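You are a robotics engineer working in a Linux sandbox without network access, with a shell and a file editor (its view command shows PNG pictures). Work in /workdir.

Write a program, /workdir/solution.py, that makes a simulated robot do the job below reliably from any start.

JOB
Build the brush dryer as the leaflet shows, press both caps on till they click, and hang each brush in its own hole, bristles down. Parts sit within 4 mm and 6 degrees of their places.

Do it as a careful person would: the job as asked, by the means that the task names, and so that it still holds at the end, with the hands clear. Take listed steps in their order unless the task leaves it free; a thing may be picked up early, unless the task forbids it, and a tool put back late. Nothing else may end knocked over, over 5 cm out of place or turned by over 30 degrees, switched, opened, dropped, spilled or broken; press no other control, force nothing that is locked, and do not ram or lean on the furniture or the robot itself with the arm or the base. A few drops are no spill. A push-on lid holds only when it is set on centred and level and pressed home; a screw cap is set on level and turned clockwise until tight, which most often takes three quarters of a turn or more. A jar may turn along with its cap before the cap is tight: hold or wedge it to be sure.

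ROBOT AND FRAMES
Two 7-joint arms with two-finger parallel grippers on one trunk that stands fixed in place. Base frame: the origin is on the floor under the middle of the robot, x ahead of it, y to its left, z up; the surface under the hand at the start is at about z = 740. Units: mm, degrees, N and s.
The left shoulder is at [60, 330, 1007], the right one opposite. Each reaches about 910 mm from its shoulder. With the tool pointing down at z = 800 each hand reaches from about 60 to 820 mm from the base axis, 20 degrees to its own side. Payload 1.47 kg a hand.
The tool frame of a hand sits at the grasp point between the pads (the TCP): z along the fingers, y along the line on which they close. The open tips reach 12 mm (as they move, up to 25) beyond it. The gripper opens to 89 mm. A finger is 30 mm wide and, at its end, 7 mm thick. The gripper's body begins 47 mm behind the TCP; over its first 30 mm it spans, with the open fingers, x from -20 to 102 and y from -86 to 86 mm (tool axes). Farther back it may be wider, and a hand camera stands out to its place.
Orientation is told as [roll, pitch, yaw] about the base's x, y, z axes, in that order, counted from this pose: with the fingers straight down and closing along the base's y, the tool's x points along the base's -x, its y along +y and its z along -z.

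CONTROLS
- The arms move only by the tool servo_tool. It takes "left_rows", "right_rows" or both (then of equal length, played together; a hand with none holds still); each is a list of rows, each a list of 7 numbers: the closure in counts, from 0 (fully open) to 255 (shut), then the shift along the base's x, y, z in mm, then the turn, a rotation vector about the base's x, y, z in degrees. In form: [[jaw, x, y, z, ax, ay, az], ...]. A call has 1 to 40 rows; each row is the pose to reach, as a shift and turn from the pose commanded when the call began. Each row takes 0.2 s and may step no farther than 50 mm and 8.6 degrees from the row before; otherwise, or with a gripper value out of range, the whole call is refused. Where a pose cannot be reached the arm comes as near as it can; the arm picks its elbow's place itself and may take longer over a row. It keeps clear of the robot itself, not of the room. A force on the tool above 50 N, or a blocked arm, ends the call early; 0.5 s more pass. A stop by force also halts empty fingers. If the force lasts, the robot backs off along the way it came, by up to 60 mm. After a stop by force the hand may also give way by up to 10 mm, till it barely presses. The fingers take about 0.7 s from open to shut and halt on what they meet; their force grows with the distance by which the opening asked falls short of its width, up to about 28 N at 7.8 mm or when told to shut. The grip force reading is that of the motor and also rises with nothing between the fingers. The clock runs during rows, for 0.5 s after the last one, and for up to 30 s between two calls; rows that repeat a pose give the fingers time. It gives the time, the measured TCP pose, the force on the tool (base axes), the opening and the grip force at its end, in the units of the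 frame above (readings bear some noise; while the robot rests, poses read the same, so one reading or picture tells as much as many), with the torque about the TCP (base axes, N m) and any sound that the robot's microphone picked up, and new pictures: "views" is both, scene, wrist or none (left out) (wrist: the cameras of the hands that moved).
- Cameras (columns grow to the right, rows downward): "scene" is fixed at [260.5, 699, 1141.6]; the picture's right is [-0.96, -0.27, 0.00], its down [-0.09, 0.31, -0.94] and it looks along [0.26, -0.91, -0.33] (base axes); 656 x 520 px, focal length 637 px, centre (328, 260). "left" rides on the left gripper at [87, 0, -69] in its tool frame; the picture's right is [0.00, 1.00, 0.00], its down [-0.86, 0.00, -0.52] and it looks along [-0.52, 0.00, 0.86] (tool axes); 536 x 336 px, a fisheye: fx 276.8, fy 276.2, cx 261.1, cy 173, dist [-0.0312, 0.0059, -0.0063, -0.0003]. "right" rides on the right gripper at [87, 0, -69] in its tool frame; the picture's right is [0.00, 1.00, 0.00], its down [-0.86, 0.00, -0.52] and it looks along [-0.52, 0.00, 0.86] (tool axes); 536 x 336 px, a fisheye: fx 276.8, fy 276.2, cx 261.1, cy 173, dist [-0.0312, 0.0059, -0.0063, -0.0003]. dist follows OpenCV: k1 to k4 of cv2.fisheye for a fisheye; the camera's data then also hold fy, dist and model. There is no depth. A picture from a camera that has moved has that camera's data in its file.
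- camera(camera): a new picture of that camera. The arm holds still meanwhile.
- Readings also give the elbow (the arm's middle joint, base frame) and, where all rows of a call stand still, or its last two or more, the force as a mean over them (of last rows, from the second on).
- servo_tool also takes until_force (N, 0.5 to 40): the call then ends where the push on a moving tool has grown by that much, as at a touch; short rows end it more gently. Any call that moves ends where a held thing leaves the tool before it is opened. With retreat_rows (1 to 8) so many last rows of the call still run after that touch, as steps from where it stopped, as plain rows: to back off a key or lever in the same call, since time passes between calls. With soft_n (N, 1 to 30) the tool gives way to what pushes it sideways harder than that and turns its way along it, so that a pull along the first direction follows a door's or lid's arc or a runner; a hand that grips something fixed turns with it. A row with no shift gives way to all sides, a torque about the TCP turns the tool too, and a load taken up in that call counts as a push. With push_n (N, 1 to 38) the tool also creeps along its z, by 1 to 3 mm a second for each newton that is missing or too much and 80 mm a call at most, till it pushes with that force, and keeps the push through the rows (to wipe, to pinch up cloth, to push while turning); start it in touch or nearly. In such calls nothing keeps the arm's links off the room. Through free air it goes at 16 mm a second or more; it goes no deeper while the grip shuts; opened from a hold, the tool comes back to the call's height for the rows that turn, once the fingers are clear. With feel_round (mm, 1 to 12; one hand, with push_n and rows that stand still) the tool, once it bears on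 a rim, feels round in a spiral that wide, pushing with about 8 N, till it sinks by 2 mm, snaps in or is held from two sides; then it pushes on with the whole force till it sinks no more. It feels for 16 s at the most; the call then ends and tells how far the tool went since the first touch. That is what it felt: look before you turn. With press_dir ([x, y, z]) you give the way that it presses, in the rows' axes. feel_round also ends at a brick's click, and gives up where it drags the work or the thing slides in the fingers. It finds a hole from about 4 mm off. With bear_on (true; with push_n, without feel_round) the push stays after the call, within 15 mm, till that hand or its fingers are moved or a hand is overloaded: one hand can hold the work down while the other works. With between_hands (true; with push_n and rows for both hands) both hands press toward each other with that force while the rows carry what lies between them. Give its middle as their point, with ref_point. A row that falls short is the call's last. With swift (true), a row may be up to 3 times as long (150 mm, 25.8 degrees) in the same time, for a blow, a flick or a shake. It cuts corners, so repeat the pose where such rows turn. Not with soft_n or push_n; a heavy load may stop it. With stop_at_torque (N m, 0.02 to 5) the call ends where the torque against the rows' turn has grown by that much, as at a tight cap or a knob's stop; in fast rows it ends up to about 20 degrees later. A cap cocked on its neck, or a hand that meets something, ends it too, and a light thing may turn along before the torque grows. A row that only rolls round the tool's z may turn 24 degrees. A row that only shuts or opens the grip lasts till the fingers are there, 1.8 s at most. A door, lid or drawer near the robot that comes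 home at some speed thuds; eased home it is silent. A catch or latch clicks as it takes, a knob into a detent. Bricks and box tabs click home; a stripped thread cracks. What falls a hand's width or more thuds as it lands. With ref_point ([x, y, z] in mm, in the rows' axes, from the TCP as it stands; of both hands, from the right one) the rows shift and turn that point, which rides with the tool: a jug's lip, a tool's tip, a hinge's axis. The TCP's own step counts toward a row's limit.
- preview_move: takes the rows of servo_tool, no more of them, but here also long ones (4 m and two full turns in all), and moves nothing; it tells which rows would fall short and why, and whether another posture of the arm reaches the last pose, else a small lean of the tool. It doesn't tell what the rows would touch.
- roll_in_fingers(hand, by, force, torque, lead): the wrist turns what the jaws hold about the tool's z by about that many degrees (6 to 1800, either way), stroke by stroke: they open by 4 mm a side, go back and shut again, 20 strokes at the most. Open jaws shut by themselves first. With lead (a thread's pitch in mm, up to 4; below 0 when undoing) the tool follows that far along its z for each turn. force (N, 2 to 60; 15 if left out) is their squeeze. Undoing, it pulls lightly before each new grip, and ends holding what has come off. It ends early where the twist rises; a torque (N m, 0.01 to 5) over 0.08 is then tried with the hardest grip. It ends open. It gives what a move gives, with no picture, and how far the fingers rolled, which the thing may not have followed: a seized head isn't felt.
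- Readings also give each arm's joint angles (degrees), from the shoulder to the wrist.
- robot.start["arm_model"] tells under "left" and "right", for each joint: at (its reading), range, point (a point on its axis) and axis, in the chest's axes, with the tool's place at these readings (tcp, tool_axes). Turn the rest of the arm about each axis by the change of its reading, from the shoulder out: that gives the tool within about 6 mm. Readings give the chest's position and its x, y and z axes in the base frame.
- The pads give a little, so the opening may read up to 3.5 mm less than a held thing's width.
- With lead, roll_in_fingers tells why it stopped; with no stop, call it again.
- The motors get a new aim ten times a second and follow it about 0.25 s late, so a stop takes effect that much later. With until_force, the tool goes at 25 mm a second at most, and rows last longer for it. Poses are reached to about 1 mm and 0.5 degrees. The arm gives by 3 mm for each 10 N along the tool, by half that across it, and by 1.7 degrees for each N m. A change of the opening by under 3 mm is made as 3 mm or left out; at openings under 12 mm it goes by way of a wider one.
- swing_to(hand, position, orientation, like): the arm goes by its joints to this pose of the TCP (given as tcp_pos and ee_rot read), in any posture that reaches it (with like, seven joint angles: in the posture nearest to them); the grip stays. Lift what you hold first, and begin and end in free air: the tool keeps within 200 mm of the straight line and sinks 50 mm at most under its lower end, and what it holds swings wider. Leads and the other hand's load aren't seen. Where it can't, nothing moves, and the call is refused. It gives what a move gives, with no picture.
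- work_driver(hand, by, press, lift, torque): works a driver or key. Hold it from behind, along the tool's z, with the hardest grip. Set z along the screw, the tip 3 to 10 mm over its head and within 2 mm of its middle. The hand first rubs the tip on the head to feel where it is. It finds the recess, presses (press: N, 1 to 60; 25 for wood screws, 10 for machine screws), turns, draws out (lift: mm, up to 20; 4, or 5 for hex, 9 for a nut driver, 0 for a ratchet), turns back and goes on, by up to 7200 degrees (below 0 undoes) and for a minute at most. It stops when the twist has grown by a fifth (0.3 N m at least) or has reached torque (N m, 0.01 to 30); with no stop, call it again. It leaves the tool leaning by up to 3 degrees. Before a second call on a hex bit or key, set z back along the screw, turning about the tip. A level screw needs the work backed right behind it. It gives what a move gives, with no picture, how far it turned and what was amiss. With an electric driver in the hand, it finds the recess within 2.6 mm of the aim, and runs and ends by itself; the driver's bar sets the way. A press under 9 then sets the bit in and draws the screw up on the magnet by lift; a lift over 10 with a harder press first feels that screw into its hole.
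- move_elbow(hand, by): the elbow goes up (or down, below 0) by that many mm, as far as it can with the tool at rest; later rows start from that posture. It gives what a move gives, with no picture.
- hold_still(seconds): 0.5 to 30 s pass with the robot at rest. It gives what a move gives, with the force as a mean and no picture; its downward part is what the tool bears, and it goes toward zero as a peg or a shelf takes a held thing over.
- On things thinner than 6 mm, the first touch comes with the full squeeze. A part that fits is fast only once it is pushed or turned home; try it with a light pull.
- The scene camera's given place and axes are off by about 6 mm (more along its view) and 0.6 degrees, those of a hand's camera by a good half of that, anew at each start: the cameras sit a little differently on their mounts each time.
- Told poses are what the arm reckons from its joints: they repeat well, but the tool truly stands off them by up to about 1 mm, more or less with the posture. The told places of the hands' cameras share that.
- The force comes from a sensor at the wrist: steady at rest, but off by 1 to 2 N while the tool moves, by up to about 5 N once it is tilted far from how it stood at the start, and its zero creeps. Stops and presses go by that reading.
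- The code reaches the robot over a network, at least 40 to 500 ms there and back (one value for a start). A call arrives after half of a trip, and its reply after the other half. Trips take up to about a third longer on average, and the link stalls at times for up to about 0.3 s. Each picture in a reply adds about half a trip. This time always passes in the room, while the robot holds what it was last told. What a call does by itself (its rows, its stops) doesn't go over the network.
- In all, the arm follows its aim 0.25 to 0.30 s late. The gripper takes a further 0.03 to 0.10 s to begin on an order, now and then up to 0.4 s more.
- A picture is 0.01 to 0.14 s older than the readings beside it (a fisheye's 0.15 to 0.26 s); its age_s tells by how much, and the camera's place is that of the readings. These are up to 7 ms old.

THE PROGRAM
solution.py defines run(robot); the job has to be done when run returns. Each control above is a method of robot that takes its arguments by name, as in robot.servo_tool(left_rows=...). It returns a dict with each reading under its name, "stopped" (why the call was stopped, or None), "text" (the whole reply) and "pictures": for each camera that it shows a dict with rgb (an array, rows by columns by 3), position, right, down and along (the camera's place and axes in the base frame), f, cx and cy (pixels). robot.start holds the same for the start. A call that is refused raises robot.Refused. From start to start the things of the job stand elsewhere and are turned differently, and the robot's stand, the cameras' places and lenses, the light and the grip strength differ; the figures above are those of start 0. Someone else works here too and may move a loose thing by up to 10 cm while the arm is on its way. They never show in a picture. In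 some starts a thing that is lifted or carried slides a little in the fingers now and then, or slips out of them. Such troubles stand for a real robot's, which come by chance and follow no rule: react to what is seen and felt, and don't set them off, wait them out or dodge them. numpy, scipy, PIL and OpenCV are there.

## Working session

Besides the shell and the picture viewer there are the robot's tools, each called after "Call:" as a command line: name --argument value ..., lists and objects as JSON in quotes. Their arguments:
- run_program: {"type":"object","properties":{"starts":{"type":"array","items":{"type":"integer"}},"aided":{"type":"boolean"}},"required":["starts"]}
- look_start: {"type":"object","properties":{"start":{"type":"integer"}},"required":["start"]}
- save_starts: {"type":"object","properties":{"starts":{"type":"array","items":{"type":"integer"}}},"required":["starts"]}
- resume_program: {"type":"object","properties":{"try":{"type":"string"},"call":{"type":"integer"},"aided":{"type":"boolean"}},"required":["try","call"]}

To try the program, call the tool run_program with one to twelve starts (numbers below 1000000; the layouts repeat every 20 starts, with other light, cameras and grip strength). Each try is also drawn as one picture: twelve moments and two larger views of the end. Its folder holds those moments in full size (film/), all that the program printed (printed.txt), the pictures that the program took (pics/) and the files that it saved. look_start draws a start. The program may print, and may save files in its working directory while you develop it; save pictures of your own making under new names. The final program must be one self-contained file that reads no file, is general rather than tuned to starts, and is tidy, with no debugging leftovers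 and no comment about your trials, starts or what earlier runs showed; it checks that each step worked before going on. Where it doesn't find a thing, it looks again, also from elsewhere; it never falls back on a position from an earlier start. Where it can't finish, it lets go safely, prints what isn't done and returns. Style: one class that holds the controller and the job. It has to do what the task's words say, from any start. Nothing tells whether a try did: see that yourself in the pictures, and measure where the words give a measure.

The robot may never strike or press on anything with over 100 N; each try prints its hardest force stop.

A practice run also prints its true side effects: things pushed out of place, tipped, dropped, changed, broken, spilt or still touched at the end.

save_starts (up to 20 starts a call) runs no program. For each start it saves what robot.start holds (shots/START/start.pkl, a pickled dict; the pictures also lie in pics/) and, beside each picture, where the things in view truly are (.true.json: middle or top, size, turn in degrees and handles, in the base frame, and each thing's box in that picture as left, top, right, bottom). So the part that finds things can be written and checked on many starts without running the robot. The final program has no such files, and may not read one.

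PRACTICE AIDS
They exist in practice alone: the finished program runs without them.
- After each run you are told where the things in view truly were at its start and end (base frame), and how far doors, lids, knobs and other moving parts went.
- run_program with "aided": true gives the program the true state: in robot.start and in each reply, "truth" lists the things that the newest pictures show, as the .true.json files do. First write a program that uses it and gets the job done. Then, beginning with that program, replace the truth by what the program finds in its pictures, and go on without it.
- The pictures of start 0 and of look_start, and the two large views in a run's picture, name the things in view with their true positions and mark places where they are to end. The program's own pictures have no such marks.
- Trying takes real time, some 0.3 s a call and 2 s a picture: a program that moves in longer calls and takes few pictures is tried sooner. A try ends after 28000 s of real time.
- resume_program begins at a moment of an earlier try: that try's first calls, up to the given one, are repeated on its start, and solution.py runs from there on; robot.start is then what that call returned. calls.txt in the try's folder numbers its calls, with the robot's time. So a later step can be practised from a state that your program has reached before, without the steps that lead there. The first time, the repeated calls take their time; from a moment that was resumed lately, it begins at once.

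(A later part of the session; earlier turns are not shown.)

```bash
cd /workdir && ls && cat xbase.py && cat ex3.py && cat tools.py
```

```text
ex1.py
ex2.py
ex3.py
ex4.py
k2.py
kin.py
pics
pr.sh
runs
shots
solution.py
start0
tools.py
v
xbase.py
import numpy as np, pickle, time, cv2, warnings
from scipy.spatial.transform import Rotation as Rot
warnings.simplefilter('ignore')
R0=np.diag([-1.,1,-1])
def rot(axis,deg): return Rot.from_euler(axis,deg,degrees=True).as_matrix()
def aim(az,t=0,spin=0): return rot('z',180+az)@rot('y',t)@R0@rot('z',spin)
def V(*a): return np.array(a,float)
class Arm:
    def __init__(s,st,h):
        m=st['arm_model'][h]; s.m=m; s.at=np.array(m['at']); s.P=np.array(m['point']); s.A=np.array(m['axis']); s.A/=np.linalg.norm(s.A,axis=1)[:,None]
        s.rng=np.array(m['range']); s.o=np.array(st['chest position']); s.sg=1 if h=='right' else -1
    def fk(s,q):
        R=np.eye(3); t=s.o.copy(); P=[];A=[]
        Rs=Rot.from_rotvec(s.A*np.radians(q-s.at)[:,None]).as_matrix()
        for i in range(7):
            P.append(R@s.P[i]+t); A.append(R@s.A[i])
            t=t+R@(s.P[i]-Rs[i]@s.P[i]); R=R@Rs[i]
        return R@np.array(s.m['tcp'])+t, R@np.array(s.m['tool_axes']).T, np.array(P),np.array(A)
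    def ik(s,p,R,q5,q7,it=80):
        w=np.array(p)-247*R[:,2]
        q0=V(s.sg*np.degrees(np.arctan2(w[1]+s.sg*330,w[0]-60)),15,0,125,q5,55,q7)
        q=q0.copy(); lo,hi=s.rng[:,0]+2,s.rng[:,1]-2
        for k in range(it):
            pp,RR,P,Ax=s.fk(q)
            e=np.r_[p-pp,300*Rot.from_matrix(R@RR.T).as_rotvec()]
            J=np.vstack([np.cross(Ax,pp-P).T,300*Ax.T])
            Ji=J.T@np.linalg.inv(J@J.T+200*np.eye(6))
            g=np.zeros(7); g[2]=-.25*q[2]; g[0]=.25*(q0[0]-q[0]); g+=np.maximum(lo+25-q,0)-np.maximum(q-hi+25,0)
            dq=np.degrees(Ji@e)+(np.eye(7)-Ji@J)@g*.5*(k<it-10)
            q=np.clip(q+dq*min(1,12/np.abs(dq).max()),lo,hi)
        return q,np.linalg.norm(e)
class X:
    def __init__(s,robot):
        s.r=robot; s.last=robot.start; s.jaw={'left':0,'right':0}; s.log=[]
        s.goal={h:s.pose(h) for h in s.jaw}; s.arm={h:Arm(robot.start,h) for h in s.jaw}
    def pose(s,h):
        return np.array(s.last[h+'_tcp_pos'],float), Rot.from_euler('xyz',s.last[h+'_ee_rot'],degrees=True).as_matrix()@R0
    def upd(s,r):
        s.last={**s.last,**r}
        ex=[l for l in r['text'].split('\n') if not l.startswith(('time','left_','right_','chest','left joints','right joints'))]
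        if ex: print('     >>',' | '.join(ex)[:330])
        return r
    def move(s,h,p=None,R=None,gap=None,step=40,ang=8,hold=0,**kw):
        p0,Rc=s.goal[h]
        p=p0 if p is None else np.array(p,float); R=Rc if R is None else R
        d=p-p0; w=Rot.from_matrix(R@Rc.T).as_rotvec(degrees=True)
        if gap is not None: s.jaw[h]=int(np.clip(255*(1-gap/88.8),0,255))
        n=int(max(1,np.ceil(np.linalg.norm(d)/step),np.ceil(np.linalg.norm(w)/ang)))
        rows=[[s.jaw[h],*(d*k/n),*(w*k/n)] for k in range(1,n+1)]
        rows+= [rows[-1]]*hold
        r=s.upd(s.r.servo_tool(**{h+'_rows':[[float(x) for x in r] for r in rows]},**kw))
        m,Rm=s.pose(h)
        if r['stopped'] and 'as much as was asked' in r['stopped']:
            f=np.clip((m-p0)@d/(d@d),0,1); s.goal[h]=(p0+f*d,R)
        elif r['stopped'] or 'push_n' in kw or 'soft_n' in kw or np.linalg.norm(m-p)>3: s.goal[h]=(m,Rm)
        else: s.goal[h]=(p,R)
        return r
    def rel(s,h,d,**kw): return s.move(h,s.goal[h][0]+d,**kw)
    def swing(s,h,p,R,q5=0,q7=0):
        p=np.array(p,float)
        q,err=s.arm[h].ik(p,R,q5,q7)
        e=Rot.from_matrix(R@R0.T).as_euler('xyz',degrees=True)
        r=s.upd(s.r.swing_to(hand=h,position=[float(x) for x in p],orientation=[float(x) for x in e],like=[float(x) for x in q]))
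        m,Rm=s.pose(h)
        s.goal[h]=(p,R) if np.linalg.norm(m-p)<3 else (m,Rm)
        print('  swing',h,q.round(),round(err,1),'->',s.last[h+'_joint angles'],(m-p).round(1))
        return r
    def show(s,h,tag=''):
        l=s.last; m,Rm=s.pose(h)
        print(tag,'t',l['time'],l[h+'_tcp_pos'],'err',(m-s.goal[h][0]).round(1),Rot.from_matrix(Rm@s.goal[h][1].T).as_rotvec(degrees=True).round(1),'F',l[h+'_contact_force'],'T',l[h+'_wrist_torque'],'gap',l[h+'_finger_gap'],l[h+'_gripper_force'])
    def pic(s,h,tag='',what=None):
        r=s.r.camera(camera=h)
        pic=r['pictures'][h]
        s.log.append(dict(tag=tag,cam=h,pic=pic,read={k:v for k,v in s.last.items() if k not in('pictures','arm_model')},truth=r.get('truth')))
        if what: print('   truth',[(t['name'],t['centre'],t['yaw'],t['tilt']) for t in r.get('truth',[]) if what in t['name']])
        return r
    def save(s):
        pickle.dump(s.log,open('log.pkl','wb'))
    def glide(s,h,p,R,q5=0,q7=0):
        p=np.array(p,float); a=s.arm[h]
        q1,err=a.ik(p,R,q5,q7); q0=np.array(s.last[h+'_joint angles'])
        p0,Rc=s.goal[h]
        fine=[a.fk(q0+(q1-q0)*f)[:2] for f in np.linspace(0,1,61)]
        cost=np.r_[0,np.cumsum([max(np.linalg.norm(b[0]-c[0])/40,Rot.from_matrix(b[1]@c[1].T).magnitude()*57.3/7.5) for b,c in zip(fine,fine[1:])])]
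        n=int(np.ceil(cost[-1])); rows=[]
        d0=p0-fine[0][0]; d1=p-fine[-1][0]; P=[]
        for f in np.interp(np.arange(1,n+1)/n*cost[-1],cost,np.linspace(0,1,61)):
            pp,RR=a.fk(q0+(q1-q0)*f)[:2]; pp=pp+d0*(1-f)+d1*f; P.append(pp)
            if f>.9999: RR=R
            rows.append([s.jaw[h],*(pp-p0),*Rot.from_matrix(RR@Rc.T).as_rotvec(degrees=True)])
        r=s.upd(s.r.servo_tool(**{h+'_rows':[[float(x) for x in r] for r in rows]}))
        m,Rm=s.pose(h)
        s.goal[h]=(p,R) if np.linalg.norm(m-p)<3 else (m,Rm)
        print('  glide',h,n,q1.round(),round(err,1),'->',s.last[h+'_joint angles'],(m-p).round(1),'box',np.min(P,0).round(),np.max(P,0).round())
    def watch(s,tag,n=1,dt=.5,cam='scene'):
        for k in range(n):
            if k: s.upd(s.r.hold_still(seconds=dt))
            r=s.pic(cam)
            print(tag,s.last['time'],' '.join(f"{t['name'][:4] if 'rail' not in t['name'] else 'rail'}{[int(c) for c in t['centre']]}{int(t['yaw'])}/{t['tilt']}" for t in r['truth'] if 'brush' in t['name'] and t['centre'][2]>800))
BR={'pink':('right',-207,769,87.5,5),'black':('left',251,768,52.5,10),'teal':('left',167,767,17.5,10),'red':('right',-249,766,-17.5,0),'purple':('left',209,765,-52.5,5),'yellow':('right',-165,764,-87.5,0)}
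PARK={'left':V(330,330,1020),'right':V(330,-330,1020)}
def hang(x,n,bx=518.4,by=-55,off=(0,0),hy2=None,back=True):
    h,y,z,hy,az=BR[n]; D=aim(0); up=V(0,0,1); fx=bx+55
    if hy2 is not None: hy=hy2
    roll={'teal':-15,'yellow':15}.get(n,0)
    R=rot('x',roll)@D; g=V(bx+11,by+y,z); p=g-16*R[:,2]
    x.move(h,V(p[0],p[1]-roll*3,1020),R)
    x.move(h,p-R[:,2]*100,R,gap=34); x.move(h,p,step=20)
    x.move(h,gap=0,hold=3)
    x.rel(h,up*20,step=10); x.move(h,V(p[0]-40,p[1]-roll*3,1000))
    R=aim(az,90)
    hole=V(fx+off[0],by+hy+off[1],852)
    x.glide(h,hole+V(-70,0,170),R,-120,130)
    x.move(h,hole+up*135-16*R[:,2]); x.move(h,hole+up*118-16*R[:,2],step=5)
    x.rel(h,-up*82,step=3,until_force=3); x.show(h,'ins')
    w=x.last[h+'_finger_gap']
    x.move(h,gap=w+7,hold=2); x.rel(h,-R[:,2]*40,step=10)
    x.rel(h,V(-20,0,130))
    if back: x.glide(h,PARK[h],D)
def run(robot):
    x=X(robot)
    try: job(x,robot)
    finally: x.save()
def job(x,robot):
    T=robot.start['truth']
    bx,by,_=[t for t in T if 'board' in t['name']][0]['centre']
    caps=[V(*t['centre']) for t in T if 'cap' in t['name']]
    D=aim(0); up=V(0,0,1)
    park={'left':V(330,330,1020),'right':V(330,-330,1020)}
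    for h in park: x.swing(h,park[h],D)
    bx+=.4; fx=bx+55
    for h,sg in (('left',1),('right',-1)):
        p=V(bx-104,by+85*sg,822)
        x.move(h,p+up*80,D,gap=40); x.move(h,p,step=20); x.show(h,'at post')
        x.move(h,gap=0,hold=3); x.show(h,'grip')
        x.rel(h,up*45,step=15); x.pic(h,'post held','post')
        s=V(fx,by+118*sg,822+26+4)
        x.move(h,s+up*15); x.move(h,s,step=5); x.show(h,'above'); x.pic(h,'above socket','post')
        x.rel(h,-up*30,step=2,until_force=6); x.show(h,'ins')
        if x.pose(h)[0][2]>840:
            x.move(h,hold=2,push_n=12,feel_round=4); x.show(h,'felt')
        x.rel(h,-up*30,step=2,until_force=15); x.show(h,'ins2')
        x.move(h,gap=36,hold=2); x.rel(h,up*80); x.pic(h,'post set','post')
        x.move(h,park[h])
    h='left'; R=aim(-90)
    p=V(bx-38,by,778)
    x.move(h,p+up*100,R,gap=46); x.move(h,p,step=20); x.show(h,'at rail')
    x.move(h,gap=0,hold=3); x.show(h,'grip')
    x.rel(h,up*125,step=25); x.pic(h,'rail held','rail')
    x.move(h,V(fx,by,903)); x.move(h,V(fx,by,890),step=5); x.show(h,'above'); x.pic('scene','rail above','rail')
    x.rel(h,-up*45,step=2,until_force=8); x.show(h,'ins')
    x.move(h,gap=46,hold=2); x.rel(h,up*80); x.pic('scene','rail set','rail')
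    x.move(h,park[h],D)
    caps.sort(key=lambda c:-c[1])
    for (h,sg),c in zip((('left',1),('right',-1)),caps):
        p=c+up*(25-8.5+4)
        x.move(h,p+up*120,D,gap=40); x.move(h,p,step=20); x.show(h,'at cap')
        x.move(h,gap=0,hold=3); x.show(h,'grip')
        x.rel(h,up*140,step=25); x.pic(h,'cap held','cap')
        x.move(h,V(fx,by+118*sg,915)); x.move(h,V(fx,by+118*sg,898),step=5); x.show(h,'above'); x.pic(h,'cap above','cap')
        x.rel(h,-up*30,step=2,until_force=5); x.show(h,'ins')
        x.move(h,gap=30,hold=2); x.rel(h,up*25); x.move(h,gap=0,hold=2)
        x.rel(h,-up*20,step=2,until_force=4); x.show(h,'on cap')
        x.move(h,hold=20,push_n=38); x.show(h,'pushed')
        x.move(h,V(fx,by+118*sg,950),D); x.pic(h,'cap set','cap')
        x.move(h,park[h])
    for n,h,y,z,hy,az in (('pink','right',-207,769,87.5,5),('black','left',251,768,52.5,10),('teal','left',167,767,17.5,10),('red','right',-249,766,-17.5,0),('purple','left',209,765,-52.5,5),('yellow','right',-165,764,-87.5,0)):
        roll={'teal':-15,'yellow':15}.get(n,0)
        R=rot('x',roll)@D; g=V(bx+11,by+y,z); p=g-16*R[:,2]
        x.move(h,V(p[0],p[1]-roll*3,1020),R)
        x.move(h,p-R[:,2]*100,R,gap=34); x.move(h,p,step=20); x.show(h,'at '+n)
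        x.move(h,gap=0,hold=3); x.show(h,'grip'); x.pic(h,n+' gripped')
        x.rel(h,up*20,step=10); x.move(h,V(p[0]-40,p[1]-roll*3,1000))
        R=aim(az,90)
        hole=V(fx,by+hy,852)
        x.glide(h,hole+V(-70,0,170),R,-120,130); x.pic(h,n+' held',n)
        x.move(h,hole+up*135-16*R[:,2]); x.move(h,hole+up*118-16*R[:,2],step=5); x.show(h,'above'); x.pic('scene',n+' above',n)
        x.rel(h,-up*82,step=3,until_force=5); x.show(h,'ins')
        w=x.last[h+'_finger_gap']
        x.move(h,gap=w+7,hold=2); x.show(h,'open'); x.rel(h,-R[:,2]*40,step=10)
        x.rel(h,V(-20,0,130))
        x.glide(h,park[h],D); x.swing(h,park[h],D)
    x.watch('end',2,2)
import cv2, numpy as np, pickle, json
def grid(ims, cols, scale=1.0):
    ims=[cv2.resize(i,None,fx=scale,fy=scale,interpolation=cv2.INTER_CUBIC if scale>1 else cv2.INTER_AREA) for i in ims]
    h=max(i.shape[0] for i in ims); w=max(i.shape[1] for i in ims)
    rows=(len(ims)+cols-1)//cols
    o=np.zeros((rows*h,cols*w,3),np.uint8)
    for k,i in enumerate(ims):
        o[k//cols*h:k//cols*h+i.shape[0],k%cols*w:k%cols*w+i.shape[1]]=i
    return o
def truth(s):
    d={}
    for c in ('left','right','scene'):
        for t in json.load(open(f'shots/{s}/pics/000_{c}.true.json'))['things']:
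            d[(t['name'],tuple(t['centre']))]=t
    return list(d.values())
def load(run): return pickle.load(open(f'runs/{run}/log.pkl','rb'))
def bgr(e): return np.ascontiguousarray(e['pic']['rgb'][:,:,::-1])
from scipy.spatial.transform import Rotation as Rot
class Cam:
    def __init__(s,pic,corr=None):
        s.pic=pic; s.c=np.array(pic['position'],float)
        M=np.array([pic['right'],pic['down'],pic['along']],float).T
        u,_,vt=np.linalg.svd(M); s.R=u@vt
        if corr is not None:
            s.c=s.c+s.R@corr[:3]; s.R=s.R@Rot.from_rotvec(corr[3:],degrees=True).as_matrix()
        s.fish='dist' in pic
    def proj(s,P):
        q=(np.asarray(P,float)-s.c)@s.R; p=s.pic
        if not s.fish: return np.stack([p['cx']+p['f']*q[...,0]/q[...,2],p['cy']+p['f']*q[...,1]/q[...,2]],-1)
        r=np.hypot(q[...,0],q[...,1])+1e-9; t=np.arctan2(r,q[...,2]); k=p['dist']; t2=t*t
        d=t*(1+t2*(k[0]+t2*(k[1]+t2*(k[2]+t2*k[3]))))/r
        return np.stack([p['cx']+p['f']*d*q[...,0],p['cy']+p['fy']*d*q[...,1]],-1)
    def ray(s,uv):
        uv=np.asarray(uv,float); p=s.pic
        a=(uv[...,0]-p['cx'])/p['f']; b=(uv[...,1]-p['cy'])/p.get('fy',p['f'])
        if not s.fish: v=np.stack([a,b,np.ones_like(a)],-1); v/=np.linalg.norm(v,axis=-1,keepdims=True); return v@s.R.T
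        d=np.hypot(a,b)+1e-12; t=d.copy(); k=p['dist']
        for _ in range(12):
            t2=t*t; t=d/(1+t2*(k[0]+t2*(k[1]+t2*(k[2]+t2*k[3]))))
        return np.stack([np.sin(t)*a/d,np.sin(t)*b/d,np.cos(t)],-1)@s.R.T
    def hit(s,uv,z):
        v=s.ray(uv); return s.c+v*((z-s.c[2])/v[...,2])[...,None]
def plane(cam,o,eu,ev,ur,vr,k=4,ticks=10):
    u=np.arange(ur[0],ur[1],1/k); v=np.arange(vr[0],vr[1],1/k)
    P=np.array(o,float)+u[None,:,None]*np.array(eu,float)+v[:,None,None]*np.array(ev,float)
    m=cam.proj(P).astype(np.float32)
    im=cv2.remap(np.ascontiguousarray(cam.pic['rgb'][:,:,::-1]),m[...,0],m[...,1],cv2.INTER_CUBIC)
    if ticks:
        o2=im.copy()
        for a in np.arange(np.ceil(ur[0]/ticks)*ticks,ur[1],ticks):
            x=int(round((a-ur[0])*k)); cv2.line(o2,(x,0),(x,im.shape[0]),(0,255,255),1); cv2.putText(im,str(int(a)),(x+1,10),0,.35,(0,0,255),1)
        for a in np.arange(np.ceil(vr[0]/ticks)*ticks,vr[1],ticks):
            y=int(round((a-vr[0])*k)); cv2.line(o2,(0,y),(im.shape[1],y),(0,255,255),1); cv2.putText(im,str(int(a)),(1,y-1),0,.35,(0,0,255),1)
        im=cv2.addWeighted(im,.75,o2,.25,0)
    return im
```

```bash
cd /workdir && ls runs && cat pr.sh && ./pr.sh 011_start2 170 | head -150
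```

```text
002_start7
003_start0
004_start0
005_start0
006_start0
007_start0
008_start0
009_start0
010_start0
011_start1
011_start13
011_start2
011_start5
011_start7
011_start9
#!/bin/bash
sed 's/the force on the tool changed by as much as was asked; the commanded pose now lies on the row.s line, as far along as the tool got/TOUCH/' runs/$1*/printed.txt | cut -c1-${2:-240}
  swing left [  0. -42.   0. 144.  -0.  78.   0.] 0.0 -> [-0.6, -42.1, 0.4, 143.8, 0.3, 78.3, -0.4] [-0.3 -0.1 -0.5]
  swing right [ -0. -42.  -0. 144.  -0.  78.  -0.] 0.0 -> [0.1, -42.2, -0.3, 143.7, 0.1, 78.3, 0.2] [ 0.1 -0.1  0.3]
at post t 12.2 [464.0, 130.6, 822.3] err [-0.4  0.6  0.3] [0.  0.1 0. ] F [0.2, -0.4, 0.4] T [0.05, 0.03, 0.0] gap 40.3 0.0
grip t 14.9 [464.7, 130.1, 822.3] err [0.3 0.1 0.3] [0. 0. 0.] F [0.3, -0.2, 0.5] T [0.01, 0.03, 0.0] gap 16.1 28.2
   truth [('square post', [464.0, 130.0, 847.0], -90.0, 0), ('square post', [464.0, -40.0, 802.0], -90.0, 0), ('post cap', [404.0, -124.0, 749.0], -84.0, 0), ('post cap',
above t 19.8 [623.0, 163.0, 852.3] err [-0.4  0.   0.3] [0.  0.1 0. ] F [0.4, -0.3, 0.0] T [0.03, 0.06, 0.01] gap 16.1 27.6
   truth [('square post', [623.0, 163.0, 832.0], -90.0, 0), ('square post', [464.0, -40.0, 802.0], -90.0, 0), ('post cap', [404.0, -124.0, 749.0], -84.0, 0), ('post cap',
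     >> stopped in row 15 (left hand): TOUCH
ins t 23.9 [623.9, 163.3, 828.3] err [0.5 0.3 0. ] [0. 0. 0.] F [0.3, -0.2, 0.2] T [0.03, 0.03, 0.01] gap 16.1 28.0
     >> stopped in row 6 (left hand): TOUCH
ins2 t 25.7 [624.0, 163.1, 828.3] err [0.6 0.1 0. ] [0.  0.1 0. ] F [0.3, -0.3, 0.1] T [0.05, 0.02, 0.0] gap 16.1 27.2
   truth [('square post', [624.0, 163.0, 808.0], -90.0, 0), ('square post', [464.0, -40.0, 802.0], -90.0, 0), ('post cap', [404.0, -124.0, 749.0], -84.0, 0), ('post cap',
at post t 38.6 [464.6, -40.0, 822.2] err [0.2 0.  0.2] [ 0.3 -0.1 -0.2] F [0.2, -0.1, -0.3] T [0.01, 0.02, 0.0] gap 39.5 0.0
grip t 40.5 [464.7, -40.0, 822.3] err [0.3 0.  0.3] [ 0.3 -0.1 -0.2] F [0.2, -0.3, -0.2] T [-0.01, 0.0, -0.01] gap 16.1 28.1
   truth [('square post', [624.0, 163.0, 808.0], -90.0, 0), ('square post', [464.0, -40.0, 848.0], -90.0, 0), ('post cap', [404.0, -124.0, 749.0], -84.0, 0), ('post cap',
above t 45.2 [623.9, -72.9, 852.8] err [0.5 0.1 0.8] [ 0.3 -0.1 -0.2] F [0.0, 0.0, -0.2] T [0.01, 0.0, 0.0] gap 16.1 27.9
   truth [('square post', [624.0, 163.0, 808.0], -90.0, 0), ('square post', [623.0, -72.0, 833.0], -90.0, 0), ('post cap', [404.0, -124.0, 749.0], -84.0, 0), ('post cap',
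     >> stopped in row 15 (right hand): TOUCH
ins t 49.4 [624.2, -73.1, 828.5] err [ 0.8 -0.1  0. ] [ 0.3 -0.1 -0.2] F [-0.1, -0.1, 0.3] T [0.01, 0.01, 0.02] gap 16.1 27.9
     >> stopped in row 6 (right hand): TOUCH
ins2 t 51.3 [624.3, -73.0, 828.5] err [0.9 0.  0. ] [ 0.3 -0.1 -0.2] F [-0.2, -0.4, 0.4] T [0.01, 0.03, 0.01] gap 16.1 27.4
   truth [('square post', [624.0, 163.0, 808.0], -90.0, 0), ('square post', [624.0, -72.0, 808.0], -90.0, 0), ('post cap', [404.0, -124.0, 749.0], -84.0, 0), ('post cap',
at rail t 62.9 [529.9, 45.1, 778.0] err [-0.5  0.1  0. ] [ 0.3 -0.1  0.1] F [0.2, -0.1, 0.3] T [0.0, 0.03, 0.01] gap 46.8 0.0
grip t 65.5 [529.9, 45.3, 778.1] err [-0.5  0.3  0.1] [0.2 0.2 0.2] F [-0.3, 0.4, 2.7] T [-0.1, 0.03, -0.04] gap 29.9 28.1
   truth [('brush rail', [530.0, 45.0, 890.0], -90.0, 0)]
above t 70.2 [623.2, 45.2, 889.5] err [-0.2  0.2 -0.5] [-0.   0.1  0.1] F [0.1, -0.2, -0.4] T [0.03, 0.03, 0.01] gap 29.9 27.8
   truth [('brush rail', [623.0, 45.0, 876.0], -90.0, 0)]
     >> stopped in row 21 (left hand): TOUCH
ins t 75.4 [624.0, 45.0, 858.0] err [0.6 0.  0. ] [0.2 0.  0.1] F [0.5, 0.0, 0.3] T [-0.07, 0.12, 0.0] gap 29.9 28.0
   truth [('brush rail', [624.0, 45.0, 845.0], -90.0, 0)]
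at cap t 87.0 [408.4, 244.7, 769.8] err [-0.6  0.7  0.3] [ 0.   0.1 -0.1] F [0.3, -0.1, 0.3] T [0.01, 0.05, 0.01] gap 40.3 0.1
grip t 88.9 [408.3, 244.7, 770.0] err [-0.7  0.7  0.5] [ 0.   0.  -0.1] F [0.5, -0.1, 0.4] T [0.03, 0.08, 0.01] gap 18.5 27.8
   truth [('post cap', [404.0, -124.0, 749.0], -84.0, 0), ('post cap', [410.0, 244.0, 889.0], 90.0, 90)]
above t 96.4 [623.3, 163.7, 898.1] err [-0.1  0.7  0.1] [ 0.   0.1 -0.2] F [0.3, -0.3, 0.4] T [0.03, 0.06, 0.01] gap 18.5 28.1
   truth [('post cap', [404.0, -124.0, 749.0], -84.0, 0), ('post cap', [624.0, 163.0, 878.0], 90.0, 90)]
     >> stopped in row 7 (left hand): TOUCH
ins t 98.8 [623.6, 163.6, 892.7] err [0.2 0.6 0. ] [-0.1 -0.3 -0.2] F [0.2, 0.0, 0.7] T [-0.03, 0.05, 0.01] gap 18.5 27.9
     >> heard: thud
on cap t 105.7 [622.4, 163.7, 896.8] err [-1.   0.7 -0.9] [-0.  -0.1 -0.1] F [0.5, 0.1, 0.3] T [-0.01, 0.08, 0.01] gap 0.0 22.6
pushed t 110.7 [629.9, 161.3, 886.8] err [0. 0. 0.] [0. 0. 0.] F [-4.4, 2.1, 37.8] T [0.03, 0.2, -0.06] gap 0.0 21.8
   truth [('post cap', [404.0, -124.0, 749.0], -84.0, 0), ('post cap', [764.0, 204.0, 749.0], 34.0, 90)]
at cap t 122.0 [404.1, -123.2, 769.1] err [ 0.1  0.8 -0.4] [ 0.3 -0.1 -0.2] F [0.1, 0.2, -0.2] T [-0.02, 0.02, 0.01] gap 40.0 0.1
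grip t 124.0 [404.2, -123.1, 769.1] err [ 0.2  0.9 -0.4] [ 0.3 -0.1 -0.2] F [0.0, 0.0, 0.2] T [0.0, 0.0, 0.01] gap 18.7 27.9
   truth [('post cap', [404.0, -123.0, 889.0], -83.0, 0), ('post cap', [764.0, 204.0, 749.0], 34.0, 90)]
above t 129.7 [623.4, -72.6, 897.5] err [ 0.   0.4 -0.5] [ 0.3 -0.  -0.2] F [0.1, 0.0, 0.2] T [0.0, 0.0, 0.01] gap 18.7 28.4
   truth [('post cap', [624.0, -72.0, 877.0], -83.0, 0), ('post cap', [764.0, 204.0, 749.0], 34.0, 90)]
     >> stopped in row 11 (right hand): TOUCH
ins t 132.9 [624.1, -72.4, 882.6] err [0.7 0.6 0. ] [ 0.2 -0.  -0.2] F [0.0, -0.2, 1.0] T [-0.02, 0.04, 0.01] gap 18.7 27.7
     >> stopped in row 9 (right hand): TOUCH
on cap t 139.8 [623.4, -72.3, 895.1] err [0.  0.7 0. ] [ 0.3 -0.1 -0.2] F [0.2, 0.1, 1.1] T [-0.02, 0.02, 0.01] gap 0.0 21.4
     >> heard: snap
pushed t 144.8 [630.3, -69.9, 893.7] err [0. 0. 0.] [0. 0. 0.] F [-4.6, -3.2, 38.5] T [-0.15, 0.29, 0.02] gap 0.0 22.3
   truth [('post cap', [624.0, -72.0, 861.0], -83.0, 0), ('post cap', [764.0, 204.0, 749.0], 34.0, 90)]
at pink t 157.3 [579.4, -161.8, 786.3] err [0.  0.2 1.3] [0.1 0.2 0.1] F [0.1, -0.2, 0.1] T [0.03, 0.01, 0.01] gap 34.1 0.1
grip t 159.0 [579.7, -162.5, 786.6] err [ 0.3 -0.5  1.6] [-0.   0.2  0.1] F [-1.2, -2.2, 0.6] T [-0.06, -0.03, 0.01] gap 22.4 27.9
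  glide right 17 [  59.   23.   -2.  110. -117.   63.  140.] 0.0 -> [35.8, 24.5, 24.7, 110.8, -122.9, 70.2, 135.7] [0.2 0.7 1.4] box [ 543. -169.  975.] [ 607.  132. 1022
   truth [('pink blush brush', [570.0, 135.0, 994.0], -91.0, 0)]
above t 169.6 [607.7, 131.4, 971.7] err [0.2 0.3 1.7] [-0.  -0.   0.1] F [-1.1, -2.5, 2.4] T [0.04, 0.44, 0.35] gap 22.4 28.6
   truth [('pink blush brush', [624.0, 133.0, 943.0], -91.0, 0)]
     >> stopped in row 28 (right hand): TOUCH
ins t 176.5 [607.9, 131.5, 895.1] err [0.4 0.4 0. ] [-0.  -0.   0.1] F [-0.9, -2.3, 2.8] T [0.07, 0.42, 0.33] gap 22.4 27.6
open t 178.1 [607.9, 131.4, 895.1] err [0.4 0.3 0. ] [-0.  -0.   0.1] F [-1.0, -2.5, 2.6] T [0.06, 0.41, 0.34] gap 29.9 0.1
  glide right 21 [ -0. -42.  -0. 144.  -0.  78.  -0.] 0.0 -> [22.9, -43.9, -16.6, 143.2, -11.7, 79.9, 12.9] [ 0.8  0.7 -0.5] box [ 330. -357. 1018.] [ 586.   92. 1061.]
  swing right [ -0. -42.  -0. 144.  -0.  78.  -0.] 0.0 -> [-0.1, -42.2, 0.1, 143.8, -0.1, 78.4, 0.0] [-0.5 -0.3 -0.2]
at black t 194.1 [578.4, 296.7, 784.9] err [-1.   0.7  0.9] [-0.   0.2  0.2] F [0.3, -0.4, 0.1] T [0.05, 0.06, 0.01] gap 34.1 0.1
grip t 195.8 [578.3, 296.2, 785.1] err [-1.1  0.2  1.1] [-0.1  0.2  0.1] F [0.2, -1.5, 0.3] T [0.01, 0.03, 0.02] gap 20.0 28.1
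  glide left 18 [  46.    1.   -2.  139. -119.   68.  146.] 0.0 -> [19.9, 1.1, 24.0, 139.4, -119.8, 68.3, 146.0] [-0.7  0.  -0.1] box [524.  98. 973.] [ 572.  320. 1022.]
   truth [('black buffing brush', [570.0, 101.0, 997.0], -88.0, 0)]
above t 206.7 [607.4, 95.0, 970.6] err [-0.2  0.3  0.6] [ 0.1 -0.  -0.1] F [-0.6, 0.6, 0.5] T [-0.02, 0.14, -0.1] gap 20.0 27.5
   truth [('black buffing brush', [624.0, 98.0, 946.0], -88.0, 0)]
     >> stopped in row 28 (left hand): TOUCH
ins t 213.5 [607.6, 94.9, 894.3] err [-0.   0.2  0. ] [ 0.1 -0.  -0.1] F [-0.5, 0.8, 0.6] T [0.0, 0.09, -0.1] gap 20.0 28.3
open t 215.1 [608.0, 94.8, 894.2] err [ 0.4  0.1 -0.1] [ 0.1 -0.  -0.2] F [-0.4, 0.4, 0.4] T [0.0, 0.08, -0.07] gap 26.8 0.0
  glide left 20 [  0. -42.   0. 144.  -0.  78.   0.] 0.0 -> [24.0, -44.5, -17.5, 143.1, -12.2, 80.3, 13.2] [-0.5  0.   0.4] box [ 330.  122. 1008.] [ 552.  388. 1047.]
  swing left [  0. -42.   0. 144.  -0.  78.   0.] 0.0 -> [-0.1, -42.1, 0.3, 143.7, 0.0, 78.3, -0.1] [ 0.  -0.4  0.1]
at teal t 230.2 [579.3, 215.7, 782.3] err [-0.1 -0.4 -0.2] [ 0.1  0.  -0. ] F [0.4, 0.1, -0.5] T [-0.03, 0.07, 0.0] gap 34.1 0.1
grip t 232.1 [579.3, 216.0, 782.3] err [-0.1 -0.1 -0.2] [ 0.  0. -0.] F [0.5, 0.0, 0.1] T [-0.04, 0.07, 0.0] gap 18.5 27.9
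  glide left 20 [  49.    5.   -2.  134. -116.   70.  144.] 0.0 -> [29.8, 5.6, 18.4, 134.5, -116.4, 71.3, 143.8] [-0.5 -0.4 -0.4] box [508.  62. 949.] [ 569.  293. 1022.]
   truth [('teal contour brush', [568.0, 65.0, 994.0], -74.0, 0)]
above t 243.2 [607.6, 60.1, 970.1] err [-0.   0.4  0.1] [-0.  -0.   0.1] F [-0.4, 0.4, 0.4] T [-0.02, 0.1, -0.06] gap 18.5 27.7
   truth [('teal contour brush', [623.0, 62.0, 943.0], -74.0, 0)]
     >> stopped in row 28 (left hand): TOUCH
ins t 249.9 [608.2, 60.0, 895.2] err [0.6 0.3 0. ] [ 0.  -0.   0.1] F [-0.2, 0.3, 0.6] T [-0.01, 0.04, -0.06] gap 18.5 27.7
open t 251.5 [607.4, 59.7, 895.0] err [-0.2 -0.  -0.2] [ 0. -0. -0.] F [-0.5, 0.4, 0.4] T [-0.01, 0.06, -0.07] gap 26.0 0.1
  glide left 20 [  0. -42.   0. 144.  -0.  78.   0.] 0.0 -> [28.5, -45.5, -20.6, 143.1, -14.7, 80.8, 16.0] [ 0.  -0.1  0. ] box [ 330.   88. 1009.] [ 554.  376. 1045.]
  swing left [  0. -42.   0. 144.  -0.  78.   0.] 0.0 -> [0.1, -42.0, -0.1, 143.6, -0.1, 78.4, 0.0] [-0.2  0.1  0. ]
at red t 266.9 [578.8, -204.5, 782.1] err [-0.6 -0.5  0.1] [-0.1 -0.1 -0. ] F [0.5, -0.1, 0.1] T [0.0, 0.06, 0.01] gap 34.1 0.0
grip t 268.6 [578.6, -204.5, 782.2] err [-0.8 -0.5  0.2] [-0.1 -0.1 -0. ] F [0.4, -0.3, -0.1] T [0.04, 0.04, 0.01] gap 16.1 27.9
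  glide right 17 [  53.   11.   -2.  126. -120.   65.  144.] 0.0 -> [33.2, 12.2, 19.7, 126.4, -121.8, 68.8, 142.4] [-0.7  0.2 -0.5] box [ 538. -224.  975.] [ 589.   28. 1
   truth [('red concealer brush', [568.0, 28.0, 998.0], -101.0, 0)]
above t 279.4 [607.0, 26.9, 970.0] err [-0.4 -0.6  0. ] [-0.3 -0.1 -0.1] F [-0.9, -2.5, 2.5] T [0.07, 0.43, 0.34] gap 16.1 27.9
   truth [('red concealer brush', [623.0, 27.0, 946.0], -101.0, 0)]
     >> stopped in row 28 (right hand): TOUCH
ins t 286.3 [607.9, 27.4, 894.8] err [ 0.5 -0.1  0. ] [ 0.  -0.5 -0.2] F [-0.7, -2.4, 3.1] T [0.06, 0.39, 0.31] gap 16.1 27.7
open t 287.8 [606.9, 26.9, 894.4] err [-0.5 -0.6 -0.4] [-0.2 -0.1 -0.2] F [-1.2, -2.5, 2.8] T [0.07, 0.44, 0.34] gap 22.9 0.1
  glide right 20 [ -0. -42.  -0. 144.  -0.  78.  -0.] 0.0 -> [27.3, -45.6, -19.5, 143.5, -14.3, 80.4, 15.8] [-0.3  0.2 -0.5] box [ 330. -370. 1013.] [ 567.  -10. 1054.]
  swing right [ -0. -42.  -0. 144.  -0.  78.  -0.] 0.0 -> [-0.1, -42.1, 0.1, 143.7, 0.1, 78.4, 0.1] [-0.1  0.3  0. ]
at purple t 304.3 [579.2, 254.4, 780.7] err [-0.2  0.4 -0.3] [ 0.1 -0.  -0.1] F [0.3, -0.1, 0.5] T [0.01, 0.05, 0.0] gap 34.1 0.1
grip t 306.0 [579.0, 254.1, 780.8] err [-0.4  0.1 -0.2] [ 0.1 -0.   0. ] F [0.3, -0.3, 0.2] T [-0.04, 0.08, 0.02] gap 14.0 27.8
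  glide left 18 [  54.   11.   -2.  126. -115.   68.  143.] 0.0 -> [33.1, 12.1, 20.2, 126.6, -117.1, 72.2, 141.2] [-0.3 -0.4  0.3] box [534.  -8. 972.] [ 584.  262. 1022.
   truth [('purple blending brush', [569.0, -7.0, 997.0], -96.0, 0)]
above t 316.9 [607.1, -8.2, 970.2] err [-0.4  0.7  0.2] [ 0. -0. -0.] F [-0.1, 0.5, 0.6] T [-0.02, 0.12, -0.08] gap 14.0 27.7
   truth [('purple blending brush', [623.0, -7.0, 946.0], -96.0, 0)]
     >> stopped in row 28 (left hand): TOUCH
ins t 323.6 [608.4, -9.1, 894.8] err [ 0.9 -0.2  0. ] [ 0. -0.  0.] F [-0.8, 0.5, 1.4] T [-0.02, 0.12, -0.07] gap 14.0 27.8
open t 325.2 [606.8, -8.8, 894.8] err [-0.7  0.1  0. ] [ 0. -0.  0.] F [-0.3, 0.7, 0.7] T [-0.02, 0.11, -0.12] gap 20.8 0.0
  glide left 20 [  0. -42.   0. 144.  -0.  78.   0.] 0.0 -> [26.9, -45.4, -19.4, 143.3, -14.1, 80.6, 15.3] [-0.5 -0.1  0. ] box [ 330.   25. 1012.] [ 562.  367. 1049.]
  swing left [  0. -42.   0. 144.  -0.  78.   0.] 0.0 -> [0.1, -42.1, 0.1, 143.7, -0.1, 78.4, 0.2] [-0.1 -0.6  0.1]
at yellow t 342.6 [579.6, -123.9, 780.5] err [0.2 0.2 1. ] [-0.1  0.  -0.1] F [0.6, -0.5, 0.0] T [0.09, 0.08, 0.02] gap 34.1 0.2
grip t 344.6 [579.6, -124.2, 779.3] err [ 0.2 -0.1 -0.2] [-0.1 -0.  -0. ] F [0.3, -1.7, 0.2] T [0.02, 0.07, 0.06] gap 12.5 27.7
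  glide right 19 [  47.    3.   -2.  136. -127.   63.  149.] 0.0 -> [27.5, 3.2, 17.8, 136.5, -127.8, 63.4, 148.4] [0.1 0.6 0. ] box [ 522. -241.  954.] [ 578.  -42. 1022.
   truth [('yellow liner brush', [569.0, -41.0, 999.0], -116.0, 0)]
above t 356.6 [607.9, -41.8, 969.8] err [ 0.5  0.7 -0.2] [-0.  -0.   0.1] F [-0.8, -2.5, 2.7] T [0.07, 0.46, 0.35] gap 12.5 27.5
   truth [('yellow liner brush', [623.0, -42.0, 948.0], -116.0, 0)]
     >> stopped in row 28 (right hand): TOUCH
ins t 363.3 [608.3, -41.6, 895.5] err [0.9 0.9 0. ] [-0.  -0.   0.1] F [-0.7, -2.3, 3.6] T [0.07, 0.42, 0.31] gap 12.5 27.9
open t 364.9 [608.2, -41.6, 895.5] err [0.8 0.9 0. ] [-0.  -0.   0.1] F [-1.0, -2.4, 2.7] T [0.07, 0.42, 0.33] gap 20.0 0.1
  glide right 20 [ -0. -42.  -0. 144.  -0.  78.  -0.] 0.0 -> [28.0, -45.7, -20.1, 143.4, -14.5, 80.5, 16.4] [ 0.   0.8 -0.1] box [ 330. -388. 1011.] [ 560.  -78. 1057.]
  swing right [ -0. -42.  -0. 144.  -0.  78.  -0.] 0.0 -> [-0.1, -42.1, 0.2, 143.7, 0.1, 78.2, -0.1] [ 0.1  0.5 -0.1]
end 374.4 rail[624, 46, 845]-90/0 pink[624, 134, 866]-93/0 blac[625, 98, 869]-89/0 teal[624, 63, 868]-74/0 red [623, 28, 870]-102/0 purp[624, -8, 870]-97/0 yell[624, -41,
end 377.4 rail[624, 46, 845]-90/0 pink[624, 134, 866]-93/0 blac[625, 98, 869]-89/0 teal[624, 63, 868]-74/0 red [623, 28, 870]-102/0 purp[624, -8, 870]-97/0 yell[624, -41,
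```

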